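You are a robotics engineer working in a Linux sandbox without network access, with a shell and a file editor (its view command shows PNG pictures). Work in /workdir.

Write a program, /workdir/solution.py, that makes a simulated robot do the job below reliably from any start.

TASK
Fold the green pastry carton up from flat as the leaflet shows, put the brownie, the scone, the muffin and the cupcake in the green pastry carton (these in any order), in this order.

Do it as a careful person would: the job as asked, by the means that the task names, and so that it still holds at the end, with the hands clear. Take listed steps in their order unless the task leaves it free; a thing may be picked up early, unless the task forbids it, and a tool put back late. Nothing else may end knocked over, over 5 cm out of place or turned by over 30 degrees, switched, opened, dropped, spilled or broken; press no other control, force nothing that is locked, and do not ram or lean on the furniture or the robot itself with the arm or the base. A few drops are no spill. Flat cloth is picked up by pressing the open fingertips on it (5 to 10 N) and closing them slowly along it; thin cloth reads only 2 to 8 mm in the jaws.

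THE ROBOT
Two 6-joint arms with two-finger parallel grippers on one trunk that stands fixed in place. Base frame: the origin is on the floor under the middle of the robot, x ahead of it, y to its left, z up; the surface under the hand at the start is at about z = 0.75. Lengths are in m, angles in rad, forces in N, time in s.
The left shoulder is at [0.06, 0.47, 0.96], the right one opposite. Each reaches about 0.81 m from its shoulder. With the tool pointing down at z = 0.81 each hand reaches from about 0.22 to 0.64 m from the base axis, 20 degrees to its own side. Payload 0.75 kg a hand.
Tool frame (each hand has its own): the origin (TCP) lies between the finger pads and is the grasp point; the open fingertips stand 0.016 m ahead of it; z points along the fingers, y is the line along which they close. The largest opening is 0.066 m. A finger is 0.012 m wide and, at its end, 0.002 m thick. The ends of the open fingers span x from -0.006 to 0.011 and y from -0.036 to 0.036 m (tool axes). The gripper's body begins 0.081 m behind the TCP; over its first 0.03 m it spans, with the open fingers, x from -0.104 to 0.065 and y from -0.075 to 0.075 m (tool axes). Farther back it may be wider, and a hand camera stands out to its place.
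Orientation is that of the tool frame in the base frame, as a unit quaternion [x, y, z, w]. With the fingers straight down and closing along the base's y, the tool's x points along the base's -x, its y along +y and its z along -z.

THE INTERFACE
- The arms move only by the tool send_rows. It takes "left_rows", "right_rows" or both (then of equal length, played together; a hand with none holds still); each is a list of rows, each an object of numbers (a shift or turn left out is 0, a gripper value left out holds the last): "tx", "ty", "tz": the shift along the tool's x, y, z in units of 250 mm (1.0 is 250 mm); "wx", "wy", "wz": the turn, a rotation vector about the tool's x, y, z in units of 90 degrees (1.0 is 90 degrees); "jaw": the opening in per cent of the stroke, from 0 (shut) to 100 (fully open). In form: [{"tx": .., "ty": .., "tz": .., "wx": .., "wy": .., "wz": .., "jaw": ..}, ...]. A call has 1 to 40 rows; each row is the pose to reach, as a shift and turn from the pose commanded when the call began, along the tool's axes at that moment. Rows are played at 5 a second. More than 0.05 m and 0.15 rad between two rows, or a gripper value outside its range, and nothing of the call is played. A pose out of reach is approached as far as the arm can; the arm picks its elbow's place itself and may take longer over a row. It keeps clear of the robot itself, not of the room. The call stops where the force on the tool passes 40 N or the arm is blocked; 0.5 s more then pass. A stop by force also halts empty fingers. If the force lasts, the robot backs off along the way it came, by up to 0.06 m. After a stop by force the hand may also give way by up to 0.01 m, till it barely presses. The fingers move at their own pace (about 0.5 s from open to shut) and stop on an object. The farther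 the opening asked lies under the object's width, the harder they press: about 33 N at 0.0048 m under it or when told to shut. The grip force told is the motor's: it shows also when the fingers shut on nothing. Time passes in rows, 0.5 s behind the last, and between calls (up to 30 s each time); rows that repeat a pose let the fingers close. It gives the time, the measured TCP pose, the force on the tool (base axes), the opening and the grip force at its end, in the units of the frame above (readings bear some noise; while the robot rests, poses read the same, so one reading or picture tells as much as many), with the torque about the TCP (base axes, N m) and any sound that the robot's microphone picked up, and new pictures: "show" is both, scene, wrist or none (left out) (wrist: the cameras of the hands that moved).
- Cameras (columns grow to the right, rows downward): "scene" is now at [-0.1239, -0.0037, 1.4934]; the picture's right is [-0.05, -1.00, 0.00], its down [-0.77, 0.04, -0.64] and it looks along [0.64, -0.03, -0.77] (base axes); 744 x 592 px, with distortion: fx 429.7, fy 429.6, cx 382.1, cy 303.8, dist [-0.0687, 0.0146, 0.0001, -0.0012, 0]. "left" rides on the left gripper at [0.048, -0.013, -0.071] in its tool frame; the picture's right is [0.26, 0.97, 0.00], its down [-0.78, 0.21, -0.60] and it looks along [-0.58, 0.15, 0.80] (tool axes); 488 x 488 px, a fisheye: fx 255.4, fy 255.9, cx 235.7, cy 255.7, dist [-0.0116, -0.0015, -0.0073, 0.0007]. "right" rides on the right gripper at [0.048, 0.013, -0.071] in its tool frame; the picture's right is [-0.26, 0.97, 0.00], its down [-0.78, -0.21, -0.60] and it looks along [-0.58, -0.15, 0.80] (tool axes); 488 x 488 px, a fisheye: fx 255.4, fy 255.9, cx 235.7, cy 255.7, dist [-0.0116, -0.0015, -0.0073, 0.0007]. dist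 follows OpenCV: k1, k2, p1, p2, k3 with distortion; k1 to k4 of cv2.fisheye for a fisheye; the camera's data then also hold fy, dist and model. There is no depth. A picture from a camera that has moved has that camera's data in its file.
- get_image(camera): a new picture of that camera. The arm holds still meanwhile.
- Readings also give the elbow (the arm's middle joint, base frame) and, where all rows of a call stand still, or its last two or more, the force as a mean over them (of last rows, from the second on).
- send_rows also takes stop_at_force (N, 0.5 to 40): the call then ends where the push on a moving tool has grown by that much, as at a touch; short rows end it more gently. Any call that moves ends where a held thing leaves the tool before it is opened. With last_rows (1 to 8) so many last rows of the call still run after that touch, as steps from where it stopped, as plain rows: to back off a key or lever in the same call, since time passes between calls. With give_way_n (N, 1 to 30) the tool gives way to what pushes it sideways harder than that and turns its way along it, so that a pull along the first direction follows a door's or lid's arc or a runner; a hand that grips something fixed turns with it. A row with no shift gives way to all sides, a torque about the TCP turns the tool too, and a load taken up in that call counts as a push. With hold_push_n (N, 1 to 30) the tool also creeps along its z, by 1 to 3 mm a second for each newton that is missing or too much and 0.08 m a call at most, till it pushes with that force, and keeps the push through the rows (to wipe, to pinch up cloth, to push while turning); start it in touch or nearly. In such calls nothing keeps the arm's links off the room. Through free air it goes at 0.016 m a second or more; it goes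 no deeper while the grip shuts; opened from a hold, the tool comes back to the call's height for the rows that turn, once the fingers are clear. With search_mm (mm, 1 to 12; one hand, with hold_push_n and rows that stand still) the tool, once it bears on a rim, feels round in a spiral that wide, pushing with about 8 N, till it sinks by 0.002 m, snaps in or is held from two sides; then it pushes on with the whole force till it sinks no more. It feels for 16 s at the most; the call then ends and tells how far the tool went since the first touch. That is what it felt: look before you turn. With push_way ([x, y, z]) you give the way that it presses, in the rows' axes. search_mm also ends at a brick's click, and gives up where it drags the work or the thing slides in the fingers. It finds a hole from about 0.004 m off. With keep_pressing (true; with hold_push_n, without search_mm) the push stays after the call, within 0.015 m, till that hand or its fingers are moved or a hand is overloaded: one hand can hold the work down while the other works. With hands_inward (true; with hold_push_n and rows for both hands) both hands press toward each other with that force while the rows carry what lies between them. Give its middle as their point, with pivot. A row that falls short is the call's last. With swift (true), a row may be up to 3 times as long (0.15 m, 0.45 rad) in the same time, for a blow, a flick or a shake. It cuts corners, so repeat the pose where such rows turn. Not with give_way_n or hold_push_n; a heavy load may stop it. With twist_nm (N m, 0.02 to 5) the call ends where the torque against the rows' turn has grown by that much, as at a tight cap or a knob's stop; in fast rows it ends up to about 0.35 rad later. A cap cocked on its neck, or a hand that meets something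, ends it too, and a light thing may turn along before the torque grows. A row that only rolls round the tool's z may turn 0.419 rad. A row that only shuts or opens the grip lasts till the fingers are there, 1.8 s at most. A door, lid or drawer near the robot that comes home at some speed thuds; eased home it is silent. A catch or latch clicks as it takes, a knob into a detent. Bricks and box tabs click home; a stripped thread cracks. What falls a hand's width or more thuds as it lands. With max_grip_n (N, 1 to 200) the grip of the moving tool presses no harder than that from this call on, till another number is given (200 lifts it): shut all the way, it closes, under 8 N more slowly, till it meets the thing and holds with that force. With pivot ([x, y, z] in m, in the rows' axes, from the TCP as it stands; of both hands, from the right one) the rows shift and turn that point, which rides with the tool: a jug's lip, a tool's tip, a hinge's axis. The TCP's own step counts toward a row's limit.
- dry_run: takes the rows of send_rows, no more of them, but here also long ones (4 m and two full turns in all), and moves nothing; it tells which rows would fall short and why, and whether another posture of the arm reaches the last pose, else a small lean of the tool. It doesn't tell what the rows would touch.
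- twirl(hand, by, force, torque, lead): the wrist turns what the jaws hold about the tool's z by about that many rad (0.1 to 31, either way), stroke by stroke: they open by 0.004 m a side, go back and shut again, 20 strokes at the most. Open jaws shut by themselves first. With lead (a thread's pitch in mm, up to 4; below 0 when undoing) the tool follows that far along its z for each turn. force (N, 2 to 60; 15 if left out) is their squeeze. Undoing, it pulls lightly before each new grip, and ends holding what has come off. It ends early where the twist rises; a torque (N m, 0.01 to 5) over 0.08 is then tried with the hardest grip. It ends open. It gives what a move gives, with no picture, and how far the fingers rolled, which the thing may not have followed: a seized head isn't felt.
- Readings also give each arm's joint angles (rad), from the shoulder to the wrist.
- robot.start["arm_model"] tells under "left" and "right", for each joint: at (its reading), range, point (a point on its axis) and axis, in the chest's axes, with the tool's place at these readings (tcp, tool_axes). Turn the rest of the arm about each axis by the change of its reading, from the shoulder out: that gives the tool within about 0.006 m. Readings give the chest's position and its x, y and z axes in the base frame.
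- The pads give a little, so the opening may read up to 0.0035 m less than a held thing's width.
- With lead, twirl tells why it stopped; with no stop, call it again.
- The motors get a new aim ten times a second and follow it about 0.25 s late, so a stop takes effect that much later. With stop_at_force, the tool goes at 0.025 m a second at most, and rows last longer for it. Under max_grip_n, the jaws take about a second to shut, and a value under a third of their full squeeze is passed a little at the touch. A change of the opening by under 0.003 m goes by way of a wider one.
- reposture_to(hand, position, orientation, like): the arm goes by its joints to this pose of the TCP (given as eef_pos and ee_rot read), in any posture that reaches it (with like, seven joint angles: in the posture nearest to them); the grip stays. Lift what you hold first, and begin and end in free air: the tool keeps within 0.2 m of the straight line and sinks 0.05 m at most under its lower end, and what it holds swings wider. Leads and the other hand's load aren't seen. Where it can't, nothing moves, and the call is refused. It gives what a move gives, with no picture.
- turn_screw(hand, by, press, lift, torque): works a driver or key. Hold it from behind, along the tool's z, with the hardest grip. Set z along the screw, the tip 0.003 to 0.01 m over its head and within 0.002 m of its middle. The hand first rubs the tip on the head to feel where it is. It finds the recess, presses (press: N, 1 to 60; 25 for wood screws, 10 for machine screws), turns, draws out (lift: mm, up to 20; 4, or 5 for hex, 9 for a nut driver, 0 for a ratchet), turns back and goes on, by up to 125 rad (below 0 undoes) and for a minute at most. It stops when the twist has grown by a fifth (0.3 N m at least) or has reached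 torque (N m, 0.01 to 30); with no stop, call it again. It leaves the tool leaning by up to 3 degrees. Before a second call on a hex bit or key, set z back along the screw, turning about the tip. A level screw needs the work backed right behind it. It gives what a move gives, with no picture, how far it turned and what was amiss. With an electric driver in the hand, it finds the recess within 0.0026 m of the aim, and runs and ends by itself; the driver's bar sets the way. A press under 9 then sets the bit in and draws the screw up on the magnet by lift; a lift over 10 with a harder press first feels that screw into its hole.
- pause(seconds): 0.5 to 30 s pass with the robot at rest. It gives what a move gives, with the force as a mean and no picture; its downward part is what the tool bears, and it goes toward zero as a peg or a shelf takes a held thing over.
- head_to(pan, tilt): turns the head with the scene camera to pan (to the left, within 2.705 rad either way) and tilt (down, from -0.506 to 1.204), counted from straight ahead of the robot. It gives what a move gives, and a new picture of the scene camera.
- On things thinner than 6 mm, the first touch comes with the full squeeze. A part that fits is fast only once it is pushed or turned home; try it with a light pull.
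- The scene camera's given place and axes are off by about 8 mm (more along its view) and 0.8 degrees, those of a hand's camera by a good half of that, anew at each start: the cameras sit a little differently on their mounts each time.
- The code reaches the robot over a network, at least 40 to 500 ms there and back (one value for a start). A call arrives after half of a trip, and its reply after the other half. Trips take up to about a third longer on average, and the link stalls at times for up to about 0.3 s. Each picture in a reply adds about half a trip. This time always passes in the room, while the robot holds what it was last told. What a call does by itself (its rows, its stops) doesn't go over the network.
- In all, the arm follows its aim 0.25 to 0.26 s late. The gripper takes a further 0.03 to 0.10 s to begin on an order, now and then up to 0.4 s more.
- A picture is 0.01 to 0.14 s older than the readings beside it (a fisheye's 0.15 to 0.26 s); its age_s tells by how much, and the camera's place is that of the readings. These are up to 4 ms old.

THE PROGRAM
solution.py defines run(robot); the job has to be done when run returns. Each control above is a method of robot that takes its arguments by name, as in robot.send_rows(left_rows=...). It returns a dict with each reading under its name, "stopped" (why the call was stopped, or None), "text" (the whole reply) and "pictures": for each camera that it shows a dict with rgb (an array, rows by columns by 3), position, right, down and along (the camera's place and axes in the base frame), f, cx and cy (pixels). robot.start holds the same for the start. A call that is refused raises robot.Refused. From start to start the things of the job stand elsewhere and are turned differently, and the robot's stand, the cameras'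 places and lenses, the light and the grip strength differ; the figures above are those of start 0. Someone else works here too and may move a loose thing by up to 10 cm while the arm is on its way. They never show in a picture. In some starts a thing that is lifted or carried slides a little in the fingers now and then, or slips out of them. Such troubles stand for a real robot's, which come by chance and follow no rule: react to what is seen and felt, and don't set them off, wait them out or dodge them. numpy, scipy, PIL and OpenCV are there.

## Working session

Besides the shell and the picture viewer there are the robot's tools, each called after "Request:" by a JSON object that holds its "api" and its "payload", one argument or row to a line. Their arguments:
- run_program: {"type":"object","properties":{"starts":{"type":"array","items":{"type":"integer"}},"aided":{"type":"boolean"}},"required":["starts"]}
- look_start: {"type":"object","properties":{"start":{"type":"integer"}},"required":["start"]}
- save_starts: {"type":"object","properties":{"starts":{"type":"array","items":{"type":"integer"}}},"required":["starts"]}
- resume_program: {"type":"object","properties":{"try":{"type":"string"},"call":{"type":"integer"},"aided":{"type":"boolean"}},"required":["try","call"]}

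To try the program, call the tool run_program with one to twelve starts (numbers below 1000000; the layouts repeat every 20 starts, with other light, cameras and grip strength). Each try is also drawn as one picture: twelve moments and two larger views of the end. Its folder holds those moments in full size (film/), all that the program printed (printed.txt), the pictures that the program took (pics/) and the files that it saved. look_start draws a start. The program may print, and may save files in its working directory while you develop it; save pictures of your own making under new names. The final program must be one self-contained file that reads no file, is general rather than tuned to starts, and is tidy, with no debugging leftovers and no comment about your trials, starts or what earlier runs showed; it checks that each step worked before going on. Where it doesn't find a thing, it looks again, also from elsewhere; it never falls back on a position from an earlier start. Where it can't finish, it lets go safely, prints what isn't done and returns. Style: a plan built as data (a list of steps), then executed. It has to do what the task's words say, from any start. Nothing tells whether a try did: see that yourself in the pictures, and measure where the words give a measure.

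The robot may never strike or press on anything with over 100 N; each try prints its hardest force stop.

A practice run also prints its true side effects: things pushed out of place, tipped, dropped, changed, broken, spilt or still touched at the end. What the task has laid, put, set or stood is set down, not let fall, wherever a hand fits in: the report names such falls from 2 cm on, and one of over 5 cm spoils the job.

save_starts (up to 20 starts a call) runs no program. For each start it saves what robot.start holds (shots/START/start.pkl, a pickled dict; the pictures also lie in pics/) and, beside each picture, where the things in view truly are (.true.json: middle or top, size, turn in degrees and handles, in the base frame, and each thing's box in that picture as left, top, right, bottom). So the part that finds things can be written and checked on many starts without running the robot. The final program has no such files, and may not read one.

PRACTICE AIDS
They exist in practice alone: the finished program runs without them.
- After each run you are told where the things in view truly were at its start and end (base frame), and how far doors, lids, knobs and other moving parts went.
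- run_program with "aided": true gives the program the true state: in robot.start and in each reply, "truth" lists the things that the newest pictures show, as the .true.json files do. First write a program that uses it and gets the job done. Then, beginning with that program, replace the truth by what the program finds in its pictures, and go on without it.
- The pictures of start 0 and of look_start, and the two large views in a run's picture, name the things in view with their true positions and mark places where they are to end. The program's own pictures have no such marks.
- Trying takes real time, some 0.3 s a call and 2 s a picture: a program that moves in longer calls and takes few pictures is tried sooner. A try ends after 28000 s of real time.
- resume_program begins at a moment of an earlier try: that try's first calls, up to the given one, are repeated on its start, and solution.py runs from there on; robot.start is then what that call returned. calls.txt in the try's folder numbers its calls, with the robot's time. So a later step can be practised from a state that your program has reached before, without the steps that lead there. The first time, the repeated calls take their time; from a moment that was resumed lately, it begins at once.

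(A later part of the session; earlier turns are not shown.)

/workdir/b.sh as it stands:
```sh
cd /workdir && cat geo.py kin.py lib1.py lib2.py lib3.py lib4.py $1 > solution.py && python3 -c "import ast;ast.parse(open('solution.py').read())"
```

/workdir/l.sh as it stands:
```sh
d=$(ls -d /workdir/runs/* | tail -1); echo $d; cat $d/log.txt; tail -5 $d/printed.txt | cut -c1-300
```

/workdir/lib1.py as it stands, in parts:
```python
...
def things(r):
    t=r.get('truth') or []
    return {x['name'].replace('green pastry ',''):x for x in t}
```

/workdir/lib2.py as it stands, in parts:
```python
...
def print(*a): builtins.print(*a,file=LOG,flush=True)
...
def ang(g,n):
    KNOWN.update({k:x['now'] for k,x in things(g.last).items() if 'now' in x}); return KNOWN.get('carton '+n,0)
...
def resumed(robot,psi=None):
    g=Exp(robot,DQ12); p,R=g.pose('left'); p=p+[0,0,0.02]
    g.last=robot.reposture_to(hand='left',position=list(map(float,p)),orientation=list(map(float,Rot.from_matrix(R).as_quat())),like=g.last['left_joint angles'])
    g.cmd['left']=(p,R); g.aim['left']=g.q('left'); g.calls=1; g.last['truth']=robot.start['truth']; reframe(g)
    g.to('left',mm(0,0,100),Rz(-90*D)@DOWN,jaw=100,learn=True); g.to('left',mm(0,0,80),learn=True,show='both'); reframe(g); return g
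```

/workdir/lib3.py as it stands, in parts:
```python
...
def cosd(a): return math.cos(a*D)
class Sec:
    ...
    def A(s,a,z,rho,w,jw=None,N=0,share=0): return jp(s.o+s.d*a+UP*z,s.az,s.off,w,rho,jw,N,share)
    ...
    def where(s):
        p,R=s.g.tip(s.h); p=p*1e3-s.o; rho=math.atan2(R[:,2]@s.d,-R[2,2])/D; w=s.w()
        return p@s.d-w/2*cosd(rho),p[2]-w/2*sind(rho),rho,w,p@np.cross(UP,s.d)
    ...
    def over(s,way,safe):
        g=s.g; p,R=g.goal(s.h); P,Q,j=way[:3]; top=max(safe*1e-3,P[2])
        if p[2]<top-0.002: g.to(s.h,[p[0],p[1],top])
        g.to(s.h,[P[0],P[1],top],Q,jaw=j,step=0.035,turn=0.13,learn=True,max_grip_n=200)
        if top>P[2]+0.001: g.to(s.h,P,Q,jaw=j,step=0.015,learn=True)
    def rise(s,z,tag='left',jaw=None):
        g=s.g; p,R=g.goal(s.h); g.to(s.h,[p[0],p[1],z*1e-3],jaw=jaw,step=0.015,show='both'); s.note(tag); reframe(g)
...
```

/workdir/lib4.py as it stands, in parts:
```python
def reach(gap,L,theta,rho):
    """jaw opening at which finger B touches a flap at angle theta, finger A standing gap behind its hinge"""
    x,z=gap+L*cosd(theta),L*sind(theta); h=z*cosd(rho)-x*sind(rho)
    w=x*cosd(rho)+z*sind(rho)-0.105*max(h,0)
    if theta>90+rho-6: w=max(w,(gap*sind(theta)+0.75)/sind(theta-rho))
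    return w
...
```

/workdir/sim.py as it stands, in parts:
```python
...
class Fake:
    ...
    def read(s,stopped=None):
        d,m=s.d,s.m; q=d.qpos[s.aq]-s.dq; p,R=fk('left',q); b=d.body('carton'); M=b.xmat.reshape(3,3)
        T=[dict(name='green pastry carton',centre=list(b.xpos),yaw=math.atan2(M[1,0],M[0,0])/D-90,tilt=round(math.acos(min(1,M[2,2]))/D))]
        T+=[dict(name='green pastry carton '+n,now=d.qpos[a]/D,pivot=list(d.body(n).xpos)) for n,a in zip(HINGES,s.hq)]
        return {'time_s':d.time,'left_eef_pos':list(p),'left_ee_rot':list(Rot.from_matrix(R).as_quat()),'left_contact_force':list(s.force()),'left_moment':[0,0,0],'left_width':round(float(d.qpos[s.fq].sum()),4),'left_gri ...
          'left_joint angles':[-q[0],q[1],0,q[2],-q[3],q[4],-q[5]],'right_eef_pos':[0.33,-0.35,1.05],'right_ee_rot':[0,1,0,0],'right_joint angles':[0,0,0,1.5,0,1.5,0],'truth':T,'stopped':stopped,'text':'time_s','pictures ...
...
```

View /workdir/v/a.png

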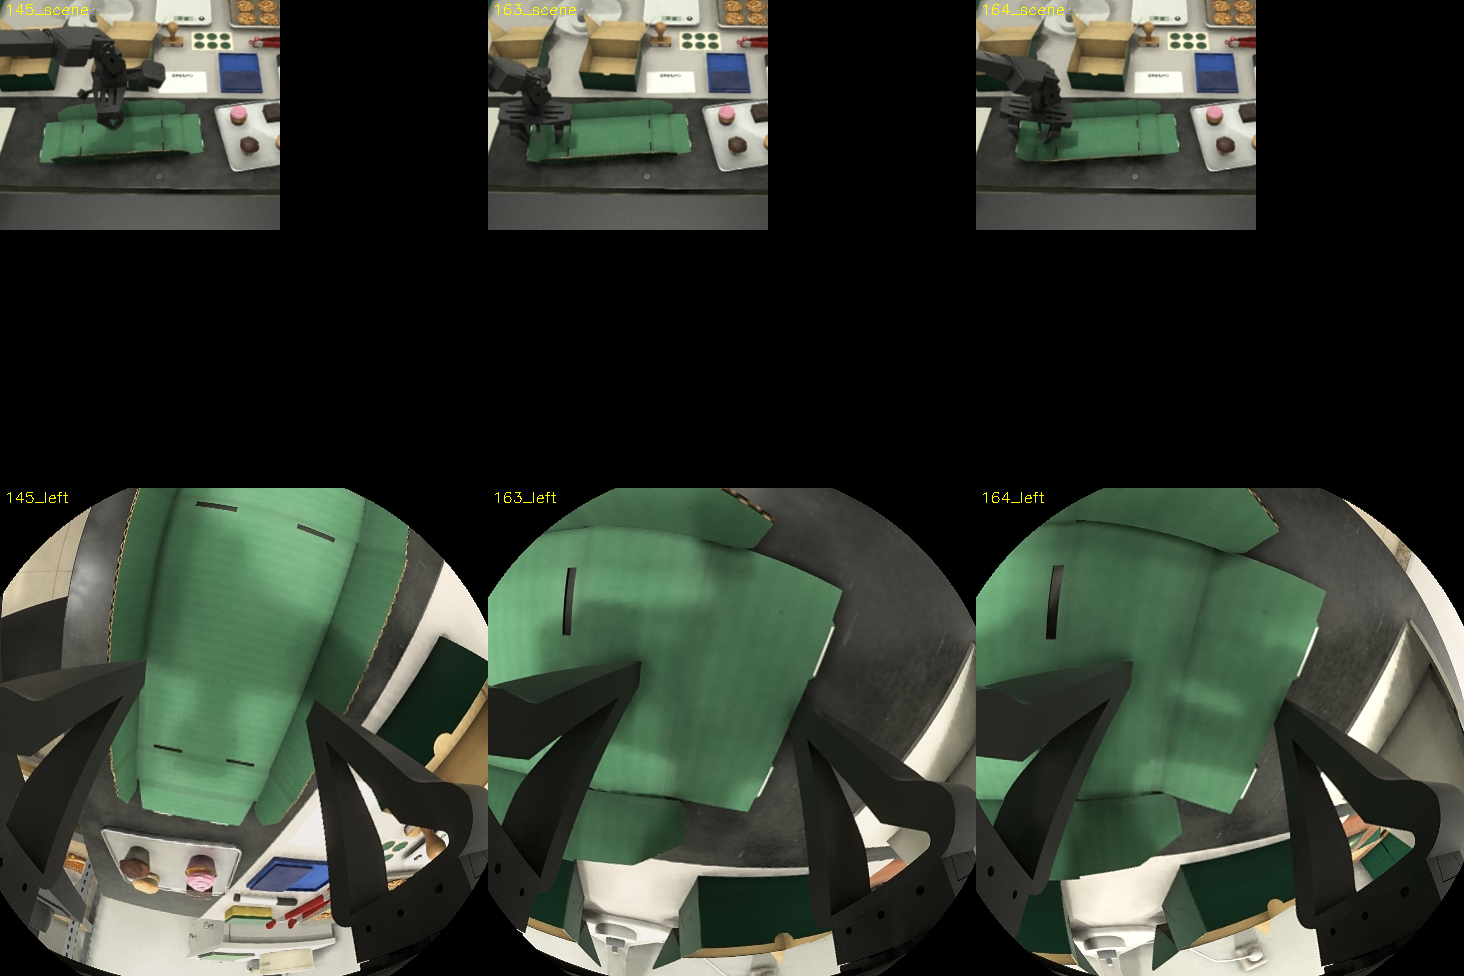

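```bash
cd /workdir; cat > e6.py <<'E'
def run(robot):
    g=resumed(robot); n=['front wall']; s=Sec(g,(-61,0),180,n); gap=35; N=20; r=15
    def at(w,rr=r): return s.A(-gap,1,rr,w,None,N)
    def step(w,tag,rr=r):
        w0=s.w(); s.run([at(w0+(w-w0)*k,rr) for k in (0.33,0.67,1,1,1,1)]); a=things(g.last).get('carton front wall',{}).get('now')
        print(tag,'w %.1f'%s.w(),'g',g.last['left_gripper_force'],'angle',a,'back',ang(g,'back wall'),'A %.1f %.1f'%s.where()[:2])
    s.over(s.A(-gap,50,r,18),60); s.run([s.A(-gap,z,r,18) for z in (35,20,8,2)]+[at(18)]*3,'land')
    for w in (22,26,30,34,38,42,46):
        step(w,'out'); step(14,'  free')
    s.run([s.A(-gap,4,r,14)]*2); s.rise(60); a=ang(g,n[0]); gap=min(35,60-42*cosd(a)); print('gap',gap); r=4
    s.over(s.A(-gap,50,r,65),60); s.run([s.A(-gap,z,r,65) for z in (35,20,8,2)]+[at(65,r)]*3,'land')
    for th in (a+6,a+14,a+22,70,80,90,100,110,120):
        rr=float(np.clip(th-50,4,30)); step(reach(gap,42.2,th,rr),'in %d'%th,rr); step(64,'  free',4)
    s.run([s.A(-gap,4,4,64)]*2); s.rise(60)
E
sh b.sh e6.py
```

```text
(no output)
```

Request:
{"api": "resume_program", "payload": {
  "try": "runs/025_start12",
  "call": 108,
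  "aided": true
}}

```text
start 12: the program crashed; ended at 274 s after 13 calls; force stops 1, the hardest at 40 N; side effects: pastry carton is still touched; picture: runs/028_start12/film.png
truly, at the start (base frame, m): green pastry carton middle [0.384, 0.145, 0.751], turned -85.0 degrees; brownie middle [0.436, -0.225, 0.767], turned -79.0 degrees; green pastry carton inside top [0.388, 0.146, 0.752], turned -85.0 degrees; scone middle [0.347, -0.241, 0.77], turned -69.0 degrees; muffin middle [0.331, -0.153, 0.776], turned -64.0 degrees; cupcake middle [0.419, -0.136, 0.78], turned -74.0 degrees; green pastry carton front wall middle [0.303, 0.138, 0.751], turned to 0.0 degrees (shut 90.0, open 0.0); steel platter middle [0.383, -0.189, 0.755], turned -79.0 degrees; green pastry carton right front ear middle [0.316, 0.014, 0.751], turned to 0.0 degrees (shut 90.0, open 0.0); green pastry carton right outer wall middle [0.396, 0.024, 0.751], turned to 0.0 degrees (shut 90.0, open 0.0); green pastry carton right wall top middle [0.398, 0.001, 0.751], turned to 0.0 degrees (shut 90.0, open 0.0); green pastry carton back wall middle [0.466, 0.153, 0.751], turned to -0.0 degrees (shut 90.0, open 0.0); green pastry carton right inner wall middle [0.4, -0.022, 0.751], turned to 0.0 degrees (shut 90.0, open 0.0); green pastry carton right back ear middle [0.476, 0.029, 0.751], turned to 0.0 degrees (shut 90.0, open 0.0); green pastry carton left front ear middle [0.292, 0.262, 0.751], turned to 0.0 degrees (shut 90.0, open 0.0); green pastry carton left outer wall middle [0.373, 0.267, 0.751], turned to 0.0 degrees (shut 90.0, open 0.0)
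truly, at the end (base frame, m): green pastry carton middle [0.368, 0.143, 0.751], turned -85.0 degrees; brownie middle [0.436, -0.225, 0.767], turned -79.0 degrees; green pastry carton inside top [0.372, 0.143, 0.752], turned -85.0 degrees; scone middle [0.347, -0.241, 0.77], turned -69.0 degrees; muffin middle [0.331, -0.153, 0.776], turned -64.0 degrees; cupcake middle [0.419, -0.136, 0.78], turned -74.0 degrees; green pastry carton front wall middle [0.304, 0.137, 0.772], turned to 78.8 degrees (shut 90.0, open 0.0); green pastry carton back wall middle [0.438, 0.149, 0.77], turned to 65.1 degrees (shut 90.0, open 0.0); green pastry carton left outer wall middle [0.358, 0.264, 0.751], turned to 0.7 degrees (shut 90.0, open 0.0); green pastry carton left front ear middle [0.295, 0.261, 0.77], turned to 3.0 degrees (shut 90.0, open 0.0); green pastry carton right outer wall middle [0.379, 0.021, 0.751], turned to 0.1 degrees (shut 90.0, open 0.0); green pastry carton right front ear middle [0.314, 0.013, 0.77], turned to -0.5 degrees (shut 90.0, open 0.0); green pastry carton left wall top middle [0.356, 0.287, 0.752], turned to 0.1 degrees (shut 90.0, open 0.0); green pastry carton left back ear middle [0.425, 0.273, 0.77], turned to 4.5 degrees (shut 90.0, open 0.0); green pastry carton right wall top middle [0.381, -0.002, 0.751], turned to 0.8 degrees (shut 90.0, open 0.0); green pastry carton right back ear middle [0.448, 0.024, 0.769], turned to -0.7 degrees (shut 90.0, open 0.0)
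truly, parts that move: green pastry carton front wall turns from 90 (shut) to 0 (open) degrees: 0 at the start, 0 to 78.9 on the way, 78.8 at the end; green pastry carton right front ear turns from 90 (shut) to 0 (open) degrees: 0 at the start, -0.5 to 0 on the way, -0.5 at the end; green pastry carton right outer wall turns from 90 (shut) to 0 (open) degrees: 0 at the start, 0 to 0.1 on the way, 0.1 at the end; green pastry carton right wall top turns from 90 (shut) to 0 (open) degrees: 0 at the start, 0 to 0.8 on the way, 0.8 at the end; green pastry carton back wall turns from 90 (shut) to 0 (open) degrees: -0 at the start, -0 to 65.1 on the way, 65.1 at the end; green pastry carton right inner wall turns from 90 (shut) to 0 (open) degrees: 0 at the start, 0 to 0 on the way, 0 at the end; green pastry carton right back ear turns from 90 (shut) to 0 (open) degrees: 0 at the start, -0.7 to 0 on the way, -0.7 at the end; green pastry carton left front ear turns from 90 (shut) to 0 (open) degrees: 0 at the start, 0 to 3 on the way, 3 at the end
Traceback (most recent call last):
  File "solution.py", line 453, in run
    step(w,'out'); step(14,'  free')
    ~~~~^^^^^^^^^
  File "solution.py", line 449, in step
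    w0=s.w(); s.run([at(w0+(w-w0)*k,rr) for k in (0.33,0.67,1,1,1,1)]); a=things(g.last).get('carton front wall',{}).get('now')
              ~~~~~^^^^^^^^^^^^^^^^^^^^^^^^^^^^^^^^^^^^^^^^^^^^^^^^^^^
  File "solution.py", line 228, in run
    r=s.g.follow({s.h:rows},show=show if tag else 'none',**kw)
  File "solution.py", line 155, in follow
    if 'left the tool' not in r['stopped']: raise RuntimeError('stopped')
                                            ^^^^^^^^^^^^^^^^^^^^^^^^^^^^^
RuntimeError: stopped
```

```bash
sh /workdir/l.sh
```

```text
/workdir/runs/028_start12
  land   #6 [79] A -36,1 t-1 r14 w15.2 g0 F1,-6,26 c0,0,1 y-0
out w 20.1 g 0.1 angle 78.9 back 65.0 A -35.6 0.6
  free w 12.1 g 0.0 angle 78.9 back 65.0 A -36.2 0.5
out w 23.6 g 0.1 angle 78.9 back 65.0 A -36.9 1.3
  free w 14.9 g 0.0 angle 78.9 back 65.0 A -36.0 0.8
out w 28.2 g 0.0 angle 78.9 back 65.1 A -37.0 1.3
  free w 12.4 g 0.1 angle 78.8 back 65.1 A -36.0 0.6
STOP stopped in row 2 (left hand): the force on the tool passed its limit at 40 N (the readings
    r=s.g.follow({s.h:rows},show=show if tag else 'none',**kw)
  File "solution.py", line 155, in follow
    if 'left the tool' not in r['stopped']: raise RuntimeError('stopped')
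                                            ^^^^^^^^^^^^^^^^^^^^^^^^^^^^^
RuntimeError: stopped
```

```bash
cd /workdir; python3 - <<'E'
s=open('e6.py').read()
s=s.replace("def at(w,rr=r): return s.A(-gap,1,rr,w,None,N)","def at(w,rr=r,N=10): return s.A(-gap,1,rr,w,None,N)")
s=s.replace("w0=s.w(); s.run([at(w0+(w-w0)*k,rr) for k in (0.33,0.67,1,1,1,1)])","w0=s.w(); r0=s.where()[2]; s.run([at(w0+(w-w0)*k,r0+(rr-r0)*k,16 if tag[0]=='i' else 9) for k in list(np.linspace(0,1,int(abs(w-w0)/3.4)+2)[1:])+[1,1,1]])")
s=s.replace("for w in (22,26,30,34,38,42,46):\n        step(w,'out'); step(14,'  free')","for w in (32,36,40,44,50):\n        step(w,'out'); step(24,'  free')")
s=s.replace("s.run([s.A(-gap,4,r,14)]*2)","s.run([s.A(-gap,4,r,24)]*2)")
open('e6.py','w').write(s)
E
sh b.sh e6.py
```

```text
(no output)
```

Request:
{"api": "resume_program", "payload": {
  "try": "runs/025_start12",
  "call": 108,
  "aided": true
}}

```text
start 12: the program ran to its end; ended at 347 s after 41 calls; force stops 0; side effects: none; picture: runs/029_start12/film.png
truly, at the start (base frame, m): green pastry carton middle [0.384, 0.145, 0.751], turned -85.0 degrees; brownie middle [0.436, -0.225, 0.767], turned -79.0 degrees; green pastry carton inside top [0.388, 0.146, 0.752], turned -85.0 degrees; scone middle [0.347, -0.241, 0.77], turned -69.0 degrees; muffin middle [0.331, -0.153, 0.776], turned -64.0 degrees; cupcake middle [0.419, -0.136, 0.78], turned -74.0 degrees; green pastry carton front wall middle [0.303, 0.138, 0.751], turned to 0.0 degrees (shut 90.0, open 0.0); steel platter middle [0.383, -0.189, 0.755], turned -79.0 degrees; green pastry carton right front ear middle [0.316, 0.014, 0.751], turned to 0.0 degrees (shut 90.0, open 0.0); green pastry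 carton right outer wall middle [0.396, 0.024, 0.751], turned to 0.0 degrees (shut 90.0, open 0.0); green pastry carton right wall top middle [0.398, 0.001, 0.751], turned to 0.0 degrees (shut 90.0, open 0.0); green pastry carton back wall middle [0.466, 0.153, 0.751], turned to -0.0 degrees (shut 90.0, open 0.0); green pastry carton right inner wall middle [0.4, -0.022, 0.751], turned to 0.0 degrees (shut 90.0, open 0.0); green pastry carton right back ear middle [0.476, 0.029, 0.751], turned to 0.0 degrees (shut 90.0, open 0.0); green pastry carton left front ear middle [0.292, 0.262, 0.751], turned to 0.0 degrees (shut 90.0, open 0.0); green pastry carton left outer wall middle [0.373, 0.267, 0.751], turned to 0.0 degrees (shut 90.0, open 0.0)
truly, at the end (base frame, m): green pastry carton middle [0.366, 0.142, 0.751], turned -86.0 degrees; brownie middle [0.436, -0.225, 0.767], turned -79.0 degrees; green pastry carton inside top [0.37, 0.142, 0.752], turned -86.0 degrees; scone middle [0.347, -0.241, 0.77], turned -69.0 degrees; muffin middle [0.331, -0.153, 0.776], turned -64.0 degrees; cupcake middle [0.419, -0.136, 0.78], turned -74.0 degrees; green pastry carton front wall middle [0.302, 0.138, 0.772], turned to 79.3 degrees (shut 90.0, open 0.0); green pastry carton left front ear middle [0.295, 0.262, 0.77], turned to 2.7 degrees (shut 90.0, open 0.0); green pastry carton back wall middle [0.436, 0.147, 0.77], turned to 65.6 degrees (shut 90.0, open 0.0); green pastry carton right front ear middle [0.31, 0.013, 0.77], turned to -0.5 degrees (shut 90.0, open 0.0); green pastry carton left outer wall middle [0.358, 0.264, 0.751], turned to 0.5 degrees (shut 90.0, open 0.0); green pastry carton right outer wall middle [0.375, 0.02, 0.751], turned to 0.2 degrees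 (shut 90.0, open 0.0); green pastry carton left wall top middle [0.357, 0.287, 0.751], turned to -0.4 degrees (shut 90.0, open 0.0); green pastry carton right wall top middle [0.376, -0.003, 0.751], turned to 0.6 degrees (shut 90.0, open 0.0); green pastry carton left back ear middle [0.425, 0.271, 0.77], turned to 4.5 degrees (shut 90.0, open 0.0); green pastry carton left inner wall middle [0.355, 0.31, 0.752], turned to 0.7 degrees (shut 90.0, open 0.0)
truly, parts that move: green pastry carton front wall turns from 90 (shut) to 0 (open) degrees: 0 at the start, 0 to 129.1 on the way, 79.3 at the end; green pastry carton right front ear turns from 90 (shut) to 0 (open) degrees: 0 at the start, -0.5 to 0 on the way, -0.5 at the end; green pastry carton right outer wall turns from 90 (shut) to 0 (open) degrees: 0 at the start, 0 to 0.3 on the way, 0.2 at the end; green pastry carton right wall top turns from 90 (shut) to 0 (open) degrees: 0 at the start, 0 to 0.8 on the way, 0.6 at the end; green pastry carton back wall turns from 90 (shut) to 0 (open) degrees: -0 at the start, -0 to 65.6 on the way, 65.6 at the end; green pastry carton right inner wall turns from 90 (shut) to 0 (open) degrees: 0 at the start, 0 to 0 on the way, 0 at the end; green pastry carton right back ear turns from 90 (shut) to 0 (open) degrees: 0 at the start, -0.7 to 0 on the way, -0.6 at the end; green pastry carton left front ear turns from 90 (shut) to 0 (open) degrees: 0 at the start, 0 to 3.1 on the way, 2.7 at the end
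```

```bash
sh /workdir/l.sh
```

```text
/workdir/runs/029_start12
  land   #6 [79] A -35,1 t-1 r15 w16.4 g0 F1,-4,15 c0,0,1 y-0
out w 28.8 g 0.1 angle 78.9 back 65.0 A -37.7 1.8
  free w 22.9 g 0.0 angle 78.9 back 65.0 A -35.7 1.5
out w 35.0 g 0.1 angle 78.9 back 65.0 A -37.0 1.0
  free w 25.4 g 0.1 angle 78.9 back 65.0 A -36.0 1.7
out w 36.6 g 0.1 angle 78.9 back 65.1 A -36.8 1.3
  free w 26.4 g 0.1 angle 78.9 back 65.1 A -34.6 1.4
out w 42.5 g 0.1 angle 58.1 back 65.1 A -36.8 1.3
  free w 25.7 g 0.0 angle 62.5 back 65.1 A -33.6 1.4
out w 48.0 g 0.1 angle 46.7 back 65.2 A -37.1 1.3
  free w 25.7 g 0.0 angle 62.5 back 65.2 A -33.5 1.0
  left   #18 [62] A -36,52 t-3 r15 w27.3 g0 F-2,0,-5 c-2,0,1 y-1
gap 35
  land   #21 [62] A -35,1 t-1 r4 w65.7 g1 F1,1,12 c0,0,1 y-0
in 68 w 58.6 g 0.0 angle 69.5 back 65.3 A -33.6 0.9
  free w 63.9 g 0.1 angle 70.0 back 65.3 A -34.2 0.6
in 76 w 55.8 g 0.0 angle 79.4 back 65.3 A -33.9 1.5
  free w 63.5 g 0.1 angle 79.3 back 65.3 A -34.7 1.4
in 84 w 49.9 g 0.0 angle 90.2 back 65.3 A -33.5 1.3
  free w 63.5 g 0.0 angle 79.3 back 65.3 A -34.4 1.5
in 70 w 58.3 g 0.0 angle 79.3 back 65.3 A -32.6 1.1
  free w 63.5 g 0.1 angle 79.3 back 65.3 A -33.5 1.0
in 80 w 55.2 g 0.0 angle 82.5 back 65.3 A -33.5 1.3
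  free w 64.2 g 0.0 angle 79.3 back 65.3 A -34.9 0.6
in 90 w 49.0 g 0.0 angle 92.1 back 65.4 A -34.0 1.5
  free w 63.9 g 0.0 angle 79.3 back 65.4 A -35.5 1.5
in 100 w 42.2 g 0.1 angle 102.1 back 65.4 A -32.5 0.8
  free w 63.9 g 0.0 angle 79.3 back 65.4 A -35.6 0.6
in 110 w 32.5 g 0.1 angle 118.0 back 65.5 A -31.9 1.0
  free w 63.9 g 0.0 angle 79.3 back 65.5 A -36.4 1.0
in 120 w 28.8 g 0.0 angle 129.1 back 65.6 A -32.5 0.8
  free w 60.8 g 0.1 angle 79.3 back 65.6 A -37.1 1.2
  left   #41 [79] A -33,55 t-2 r4 w60.5 g0 F0,1,-6 c0,0,1 y-0
```

```bash
cd /workdir && ls && wc -l *.py
```

```text
b.sh
e1.py
e2.py
e3.py
e4.py
e5.py
e6.py
fit12.pkl
geo.py
kin.py
l.sh
lib0.py
lib1.py
lib2.py
lib3.py
lib4.py
loc.py
mont.py
p.py
pics
runs
s1.py
shots
sim.py
solution.py
start0
t1.py
t10.py
t11.py
t12.py
t13.py
t14.py
t2.py
t3.py
t4.py
t5.py
t6.py
t7.py
t8.py
t9.py
v
vis0.py
   20 e1.py
   20 e2.py
   16 e3.py
    8 e4.py
    6 e5.py
   14 e6.py
   35 geo.py
   28 kin.py
   47 lib0.py
   58 lib1.py
   85 lib2.py
  145 lib3.py
   93 lib4.py
   15 loc.py
   16 mont.py
   11 p.py
    5 s1.py
  124 sim.py
  458 solution.py
   12 t1.py
   13 t10.py
   35 t11.py
    3 t12.py
   19 t13.py
   10 t14.py
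   13 t2.py
   14 t3.py
   16 t4.py
   33 t5.py
    9 t6.py
   14 t7.py
   24 t8.py
   13 t9.py
   52 vis0.py
 1484 total
```

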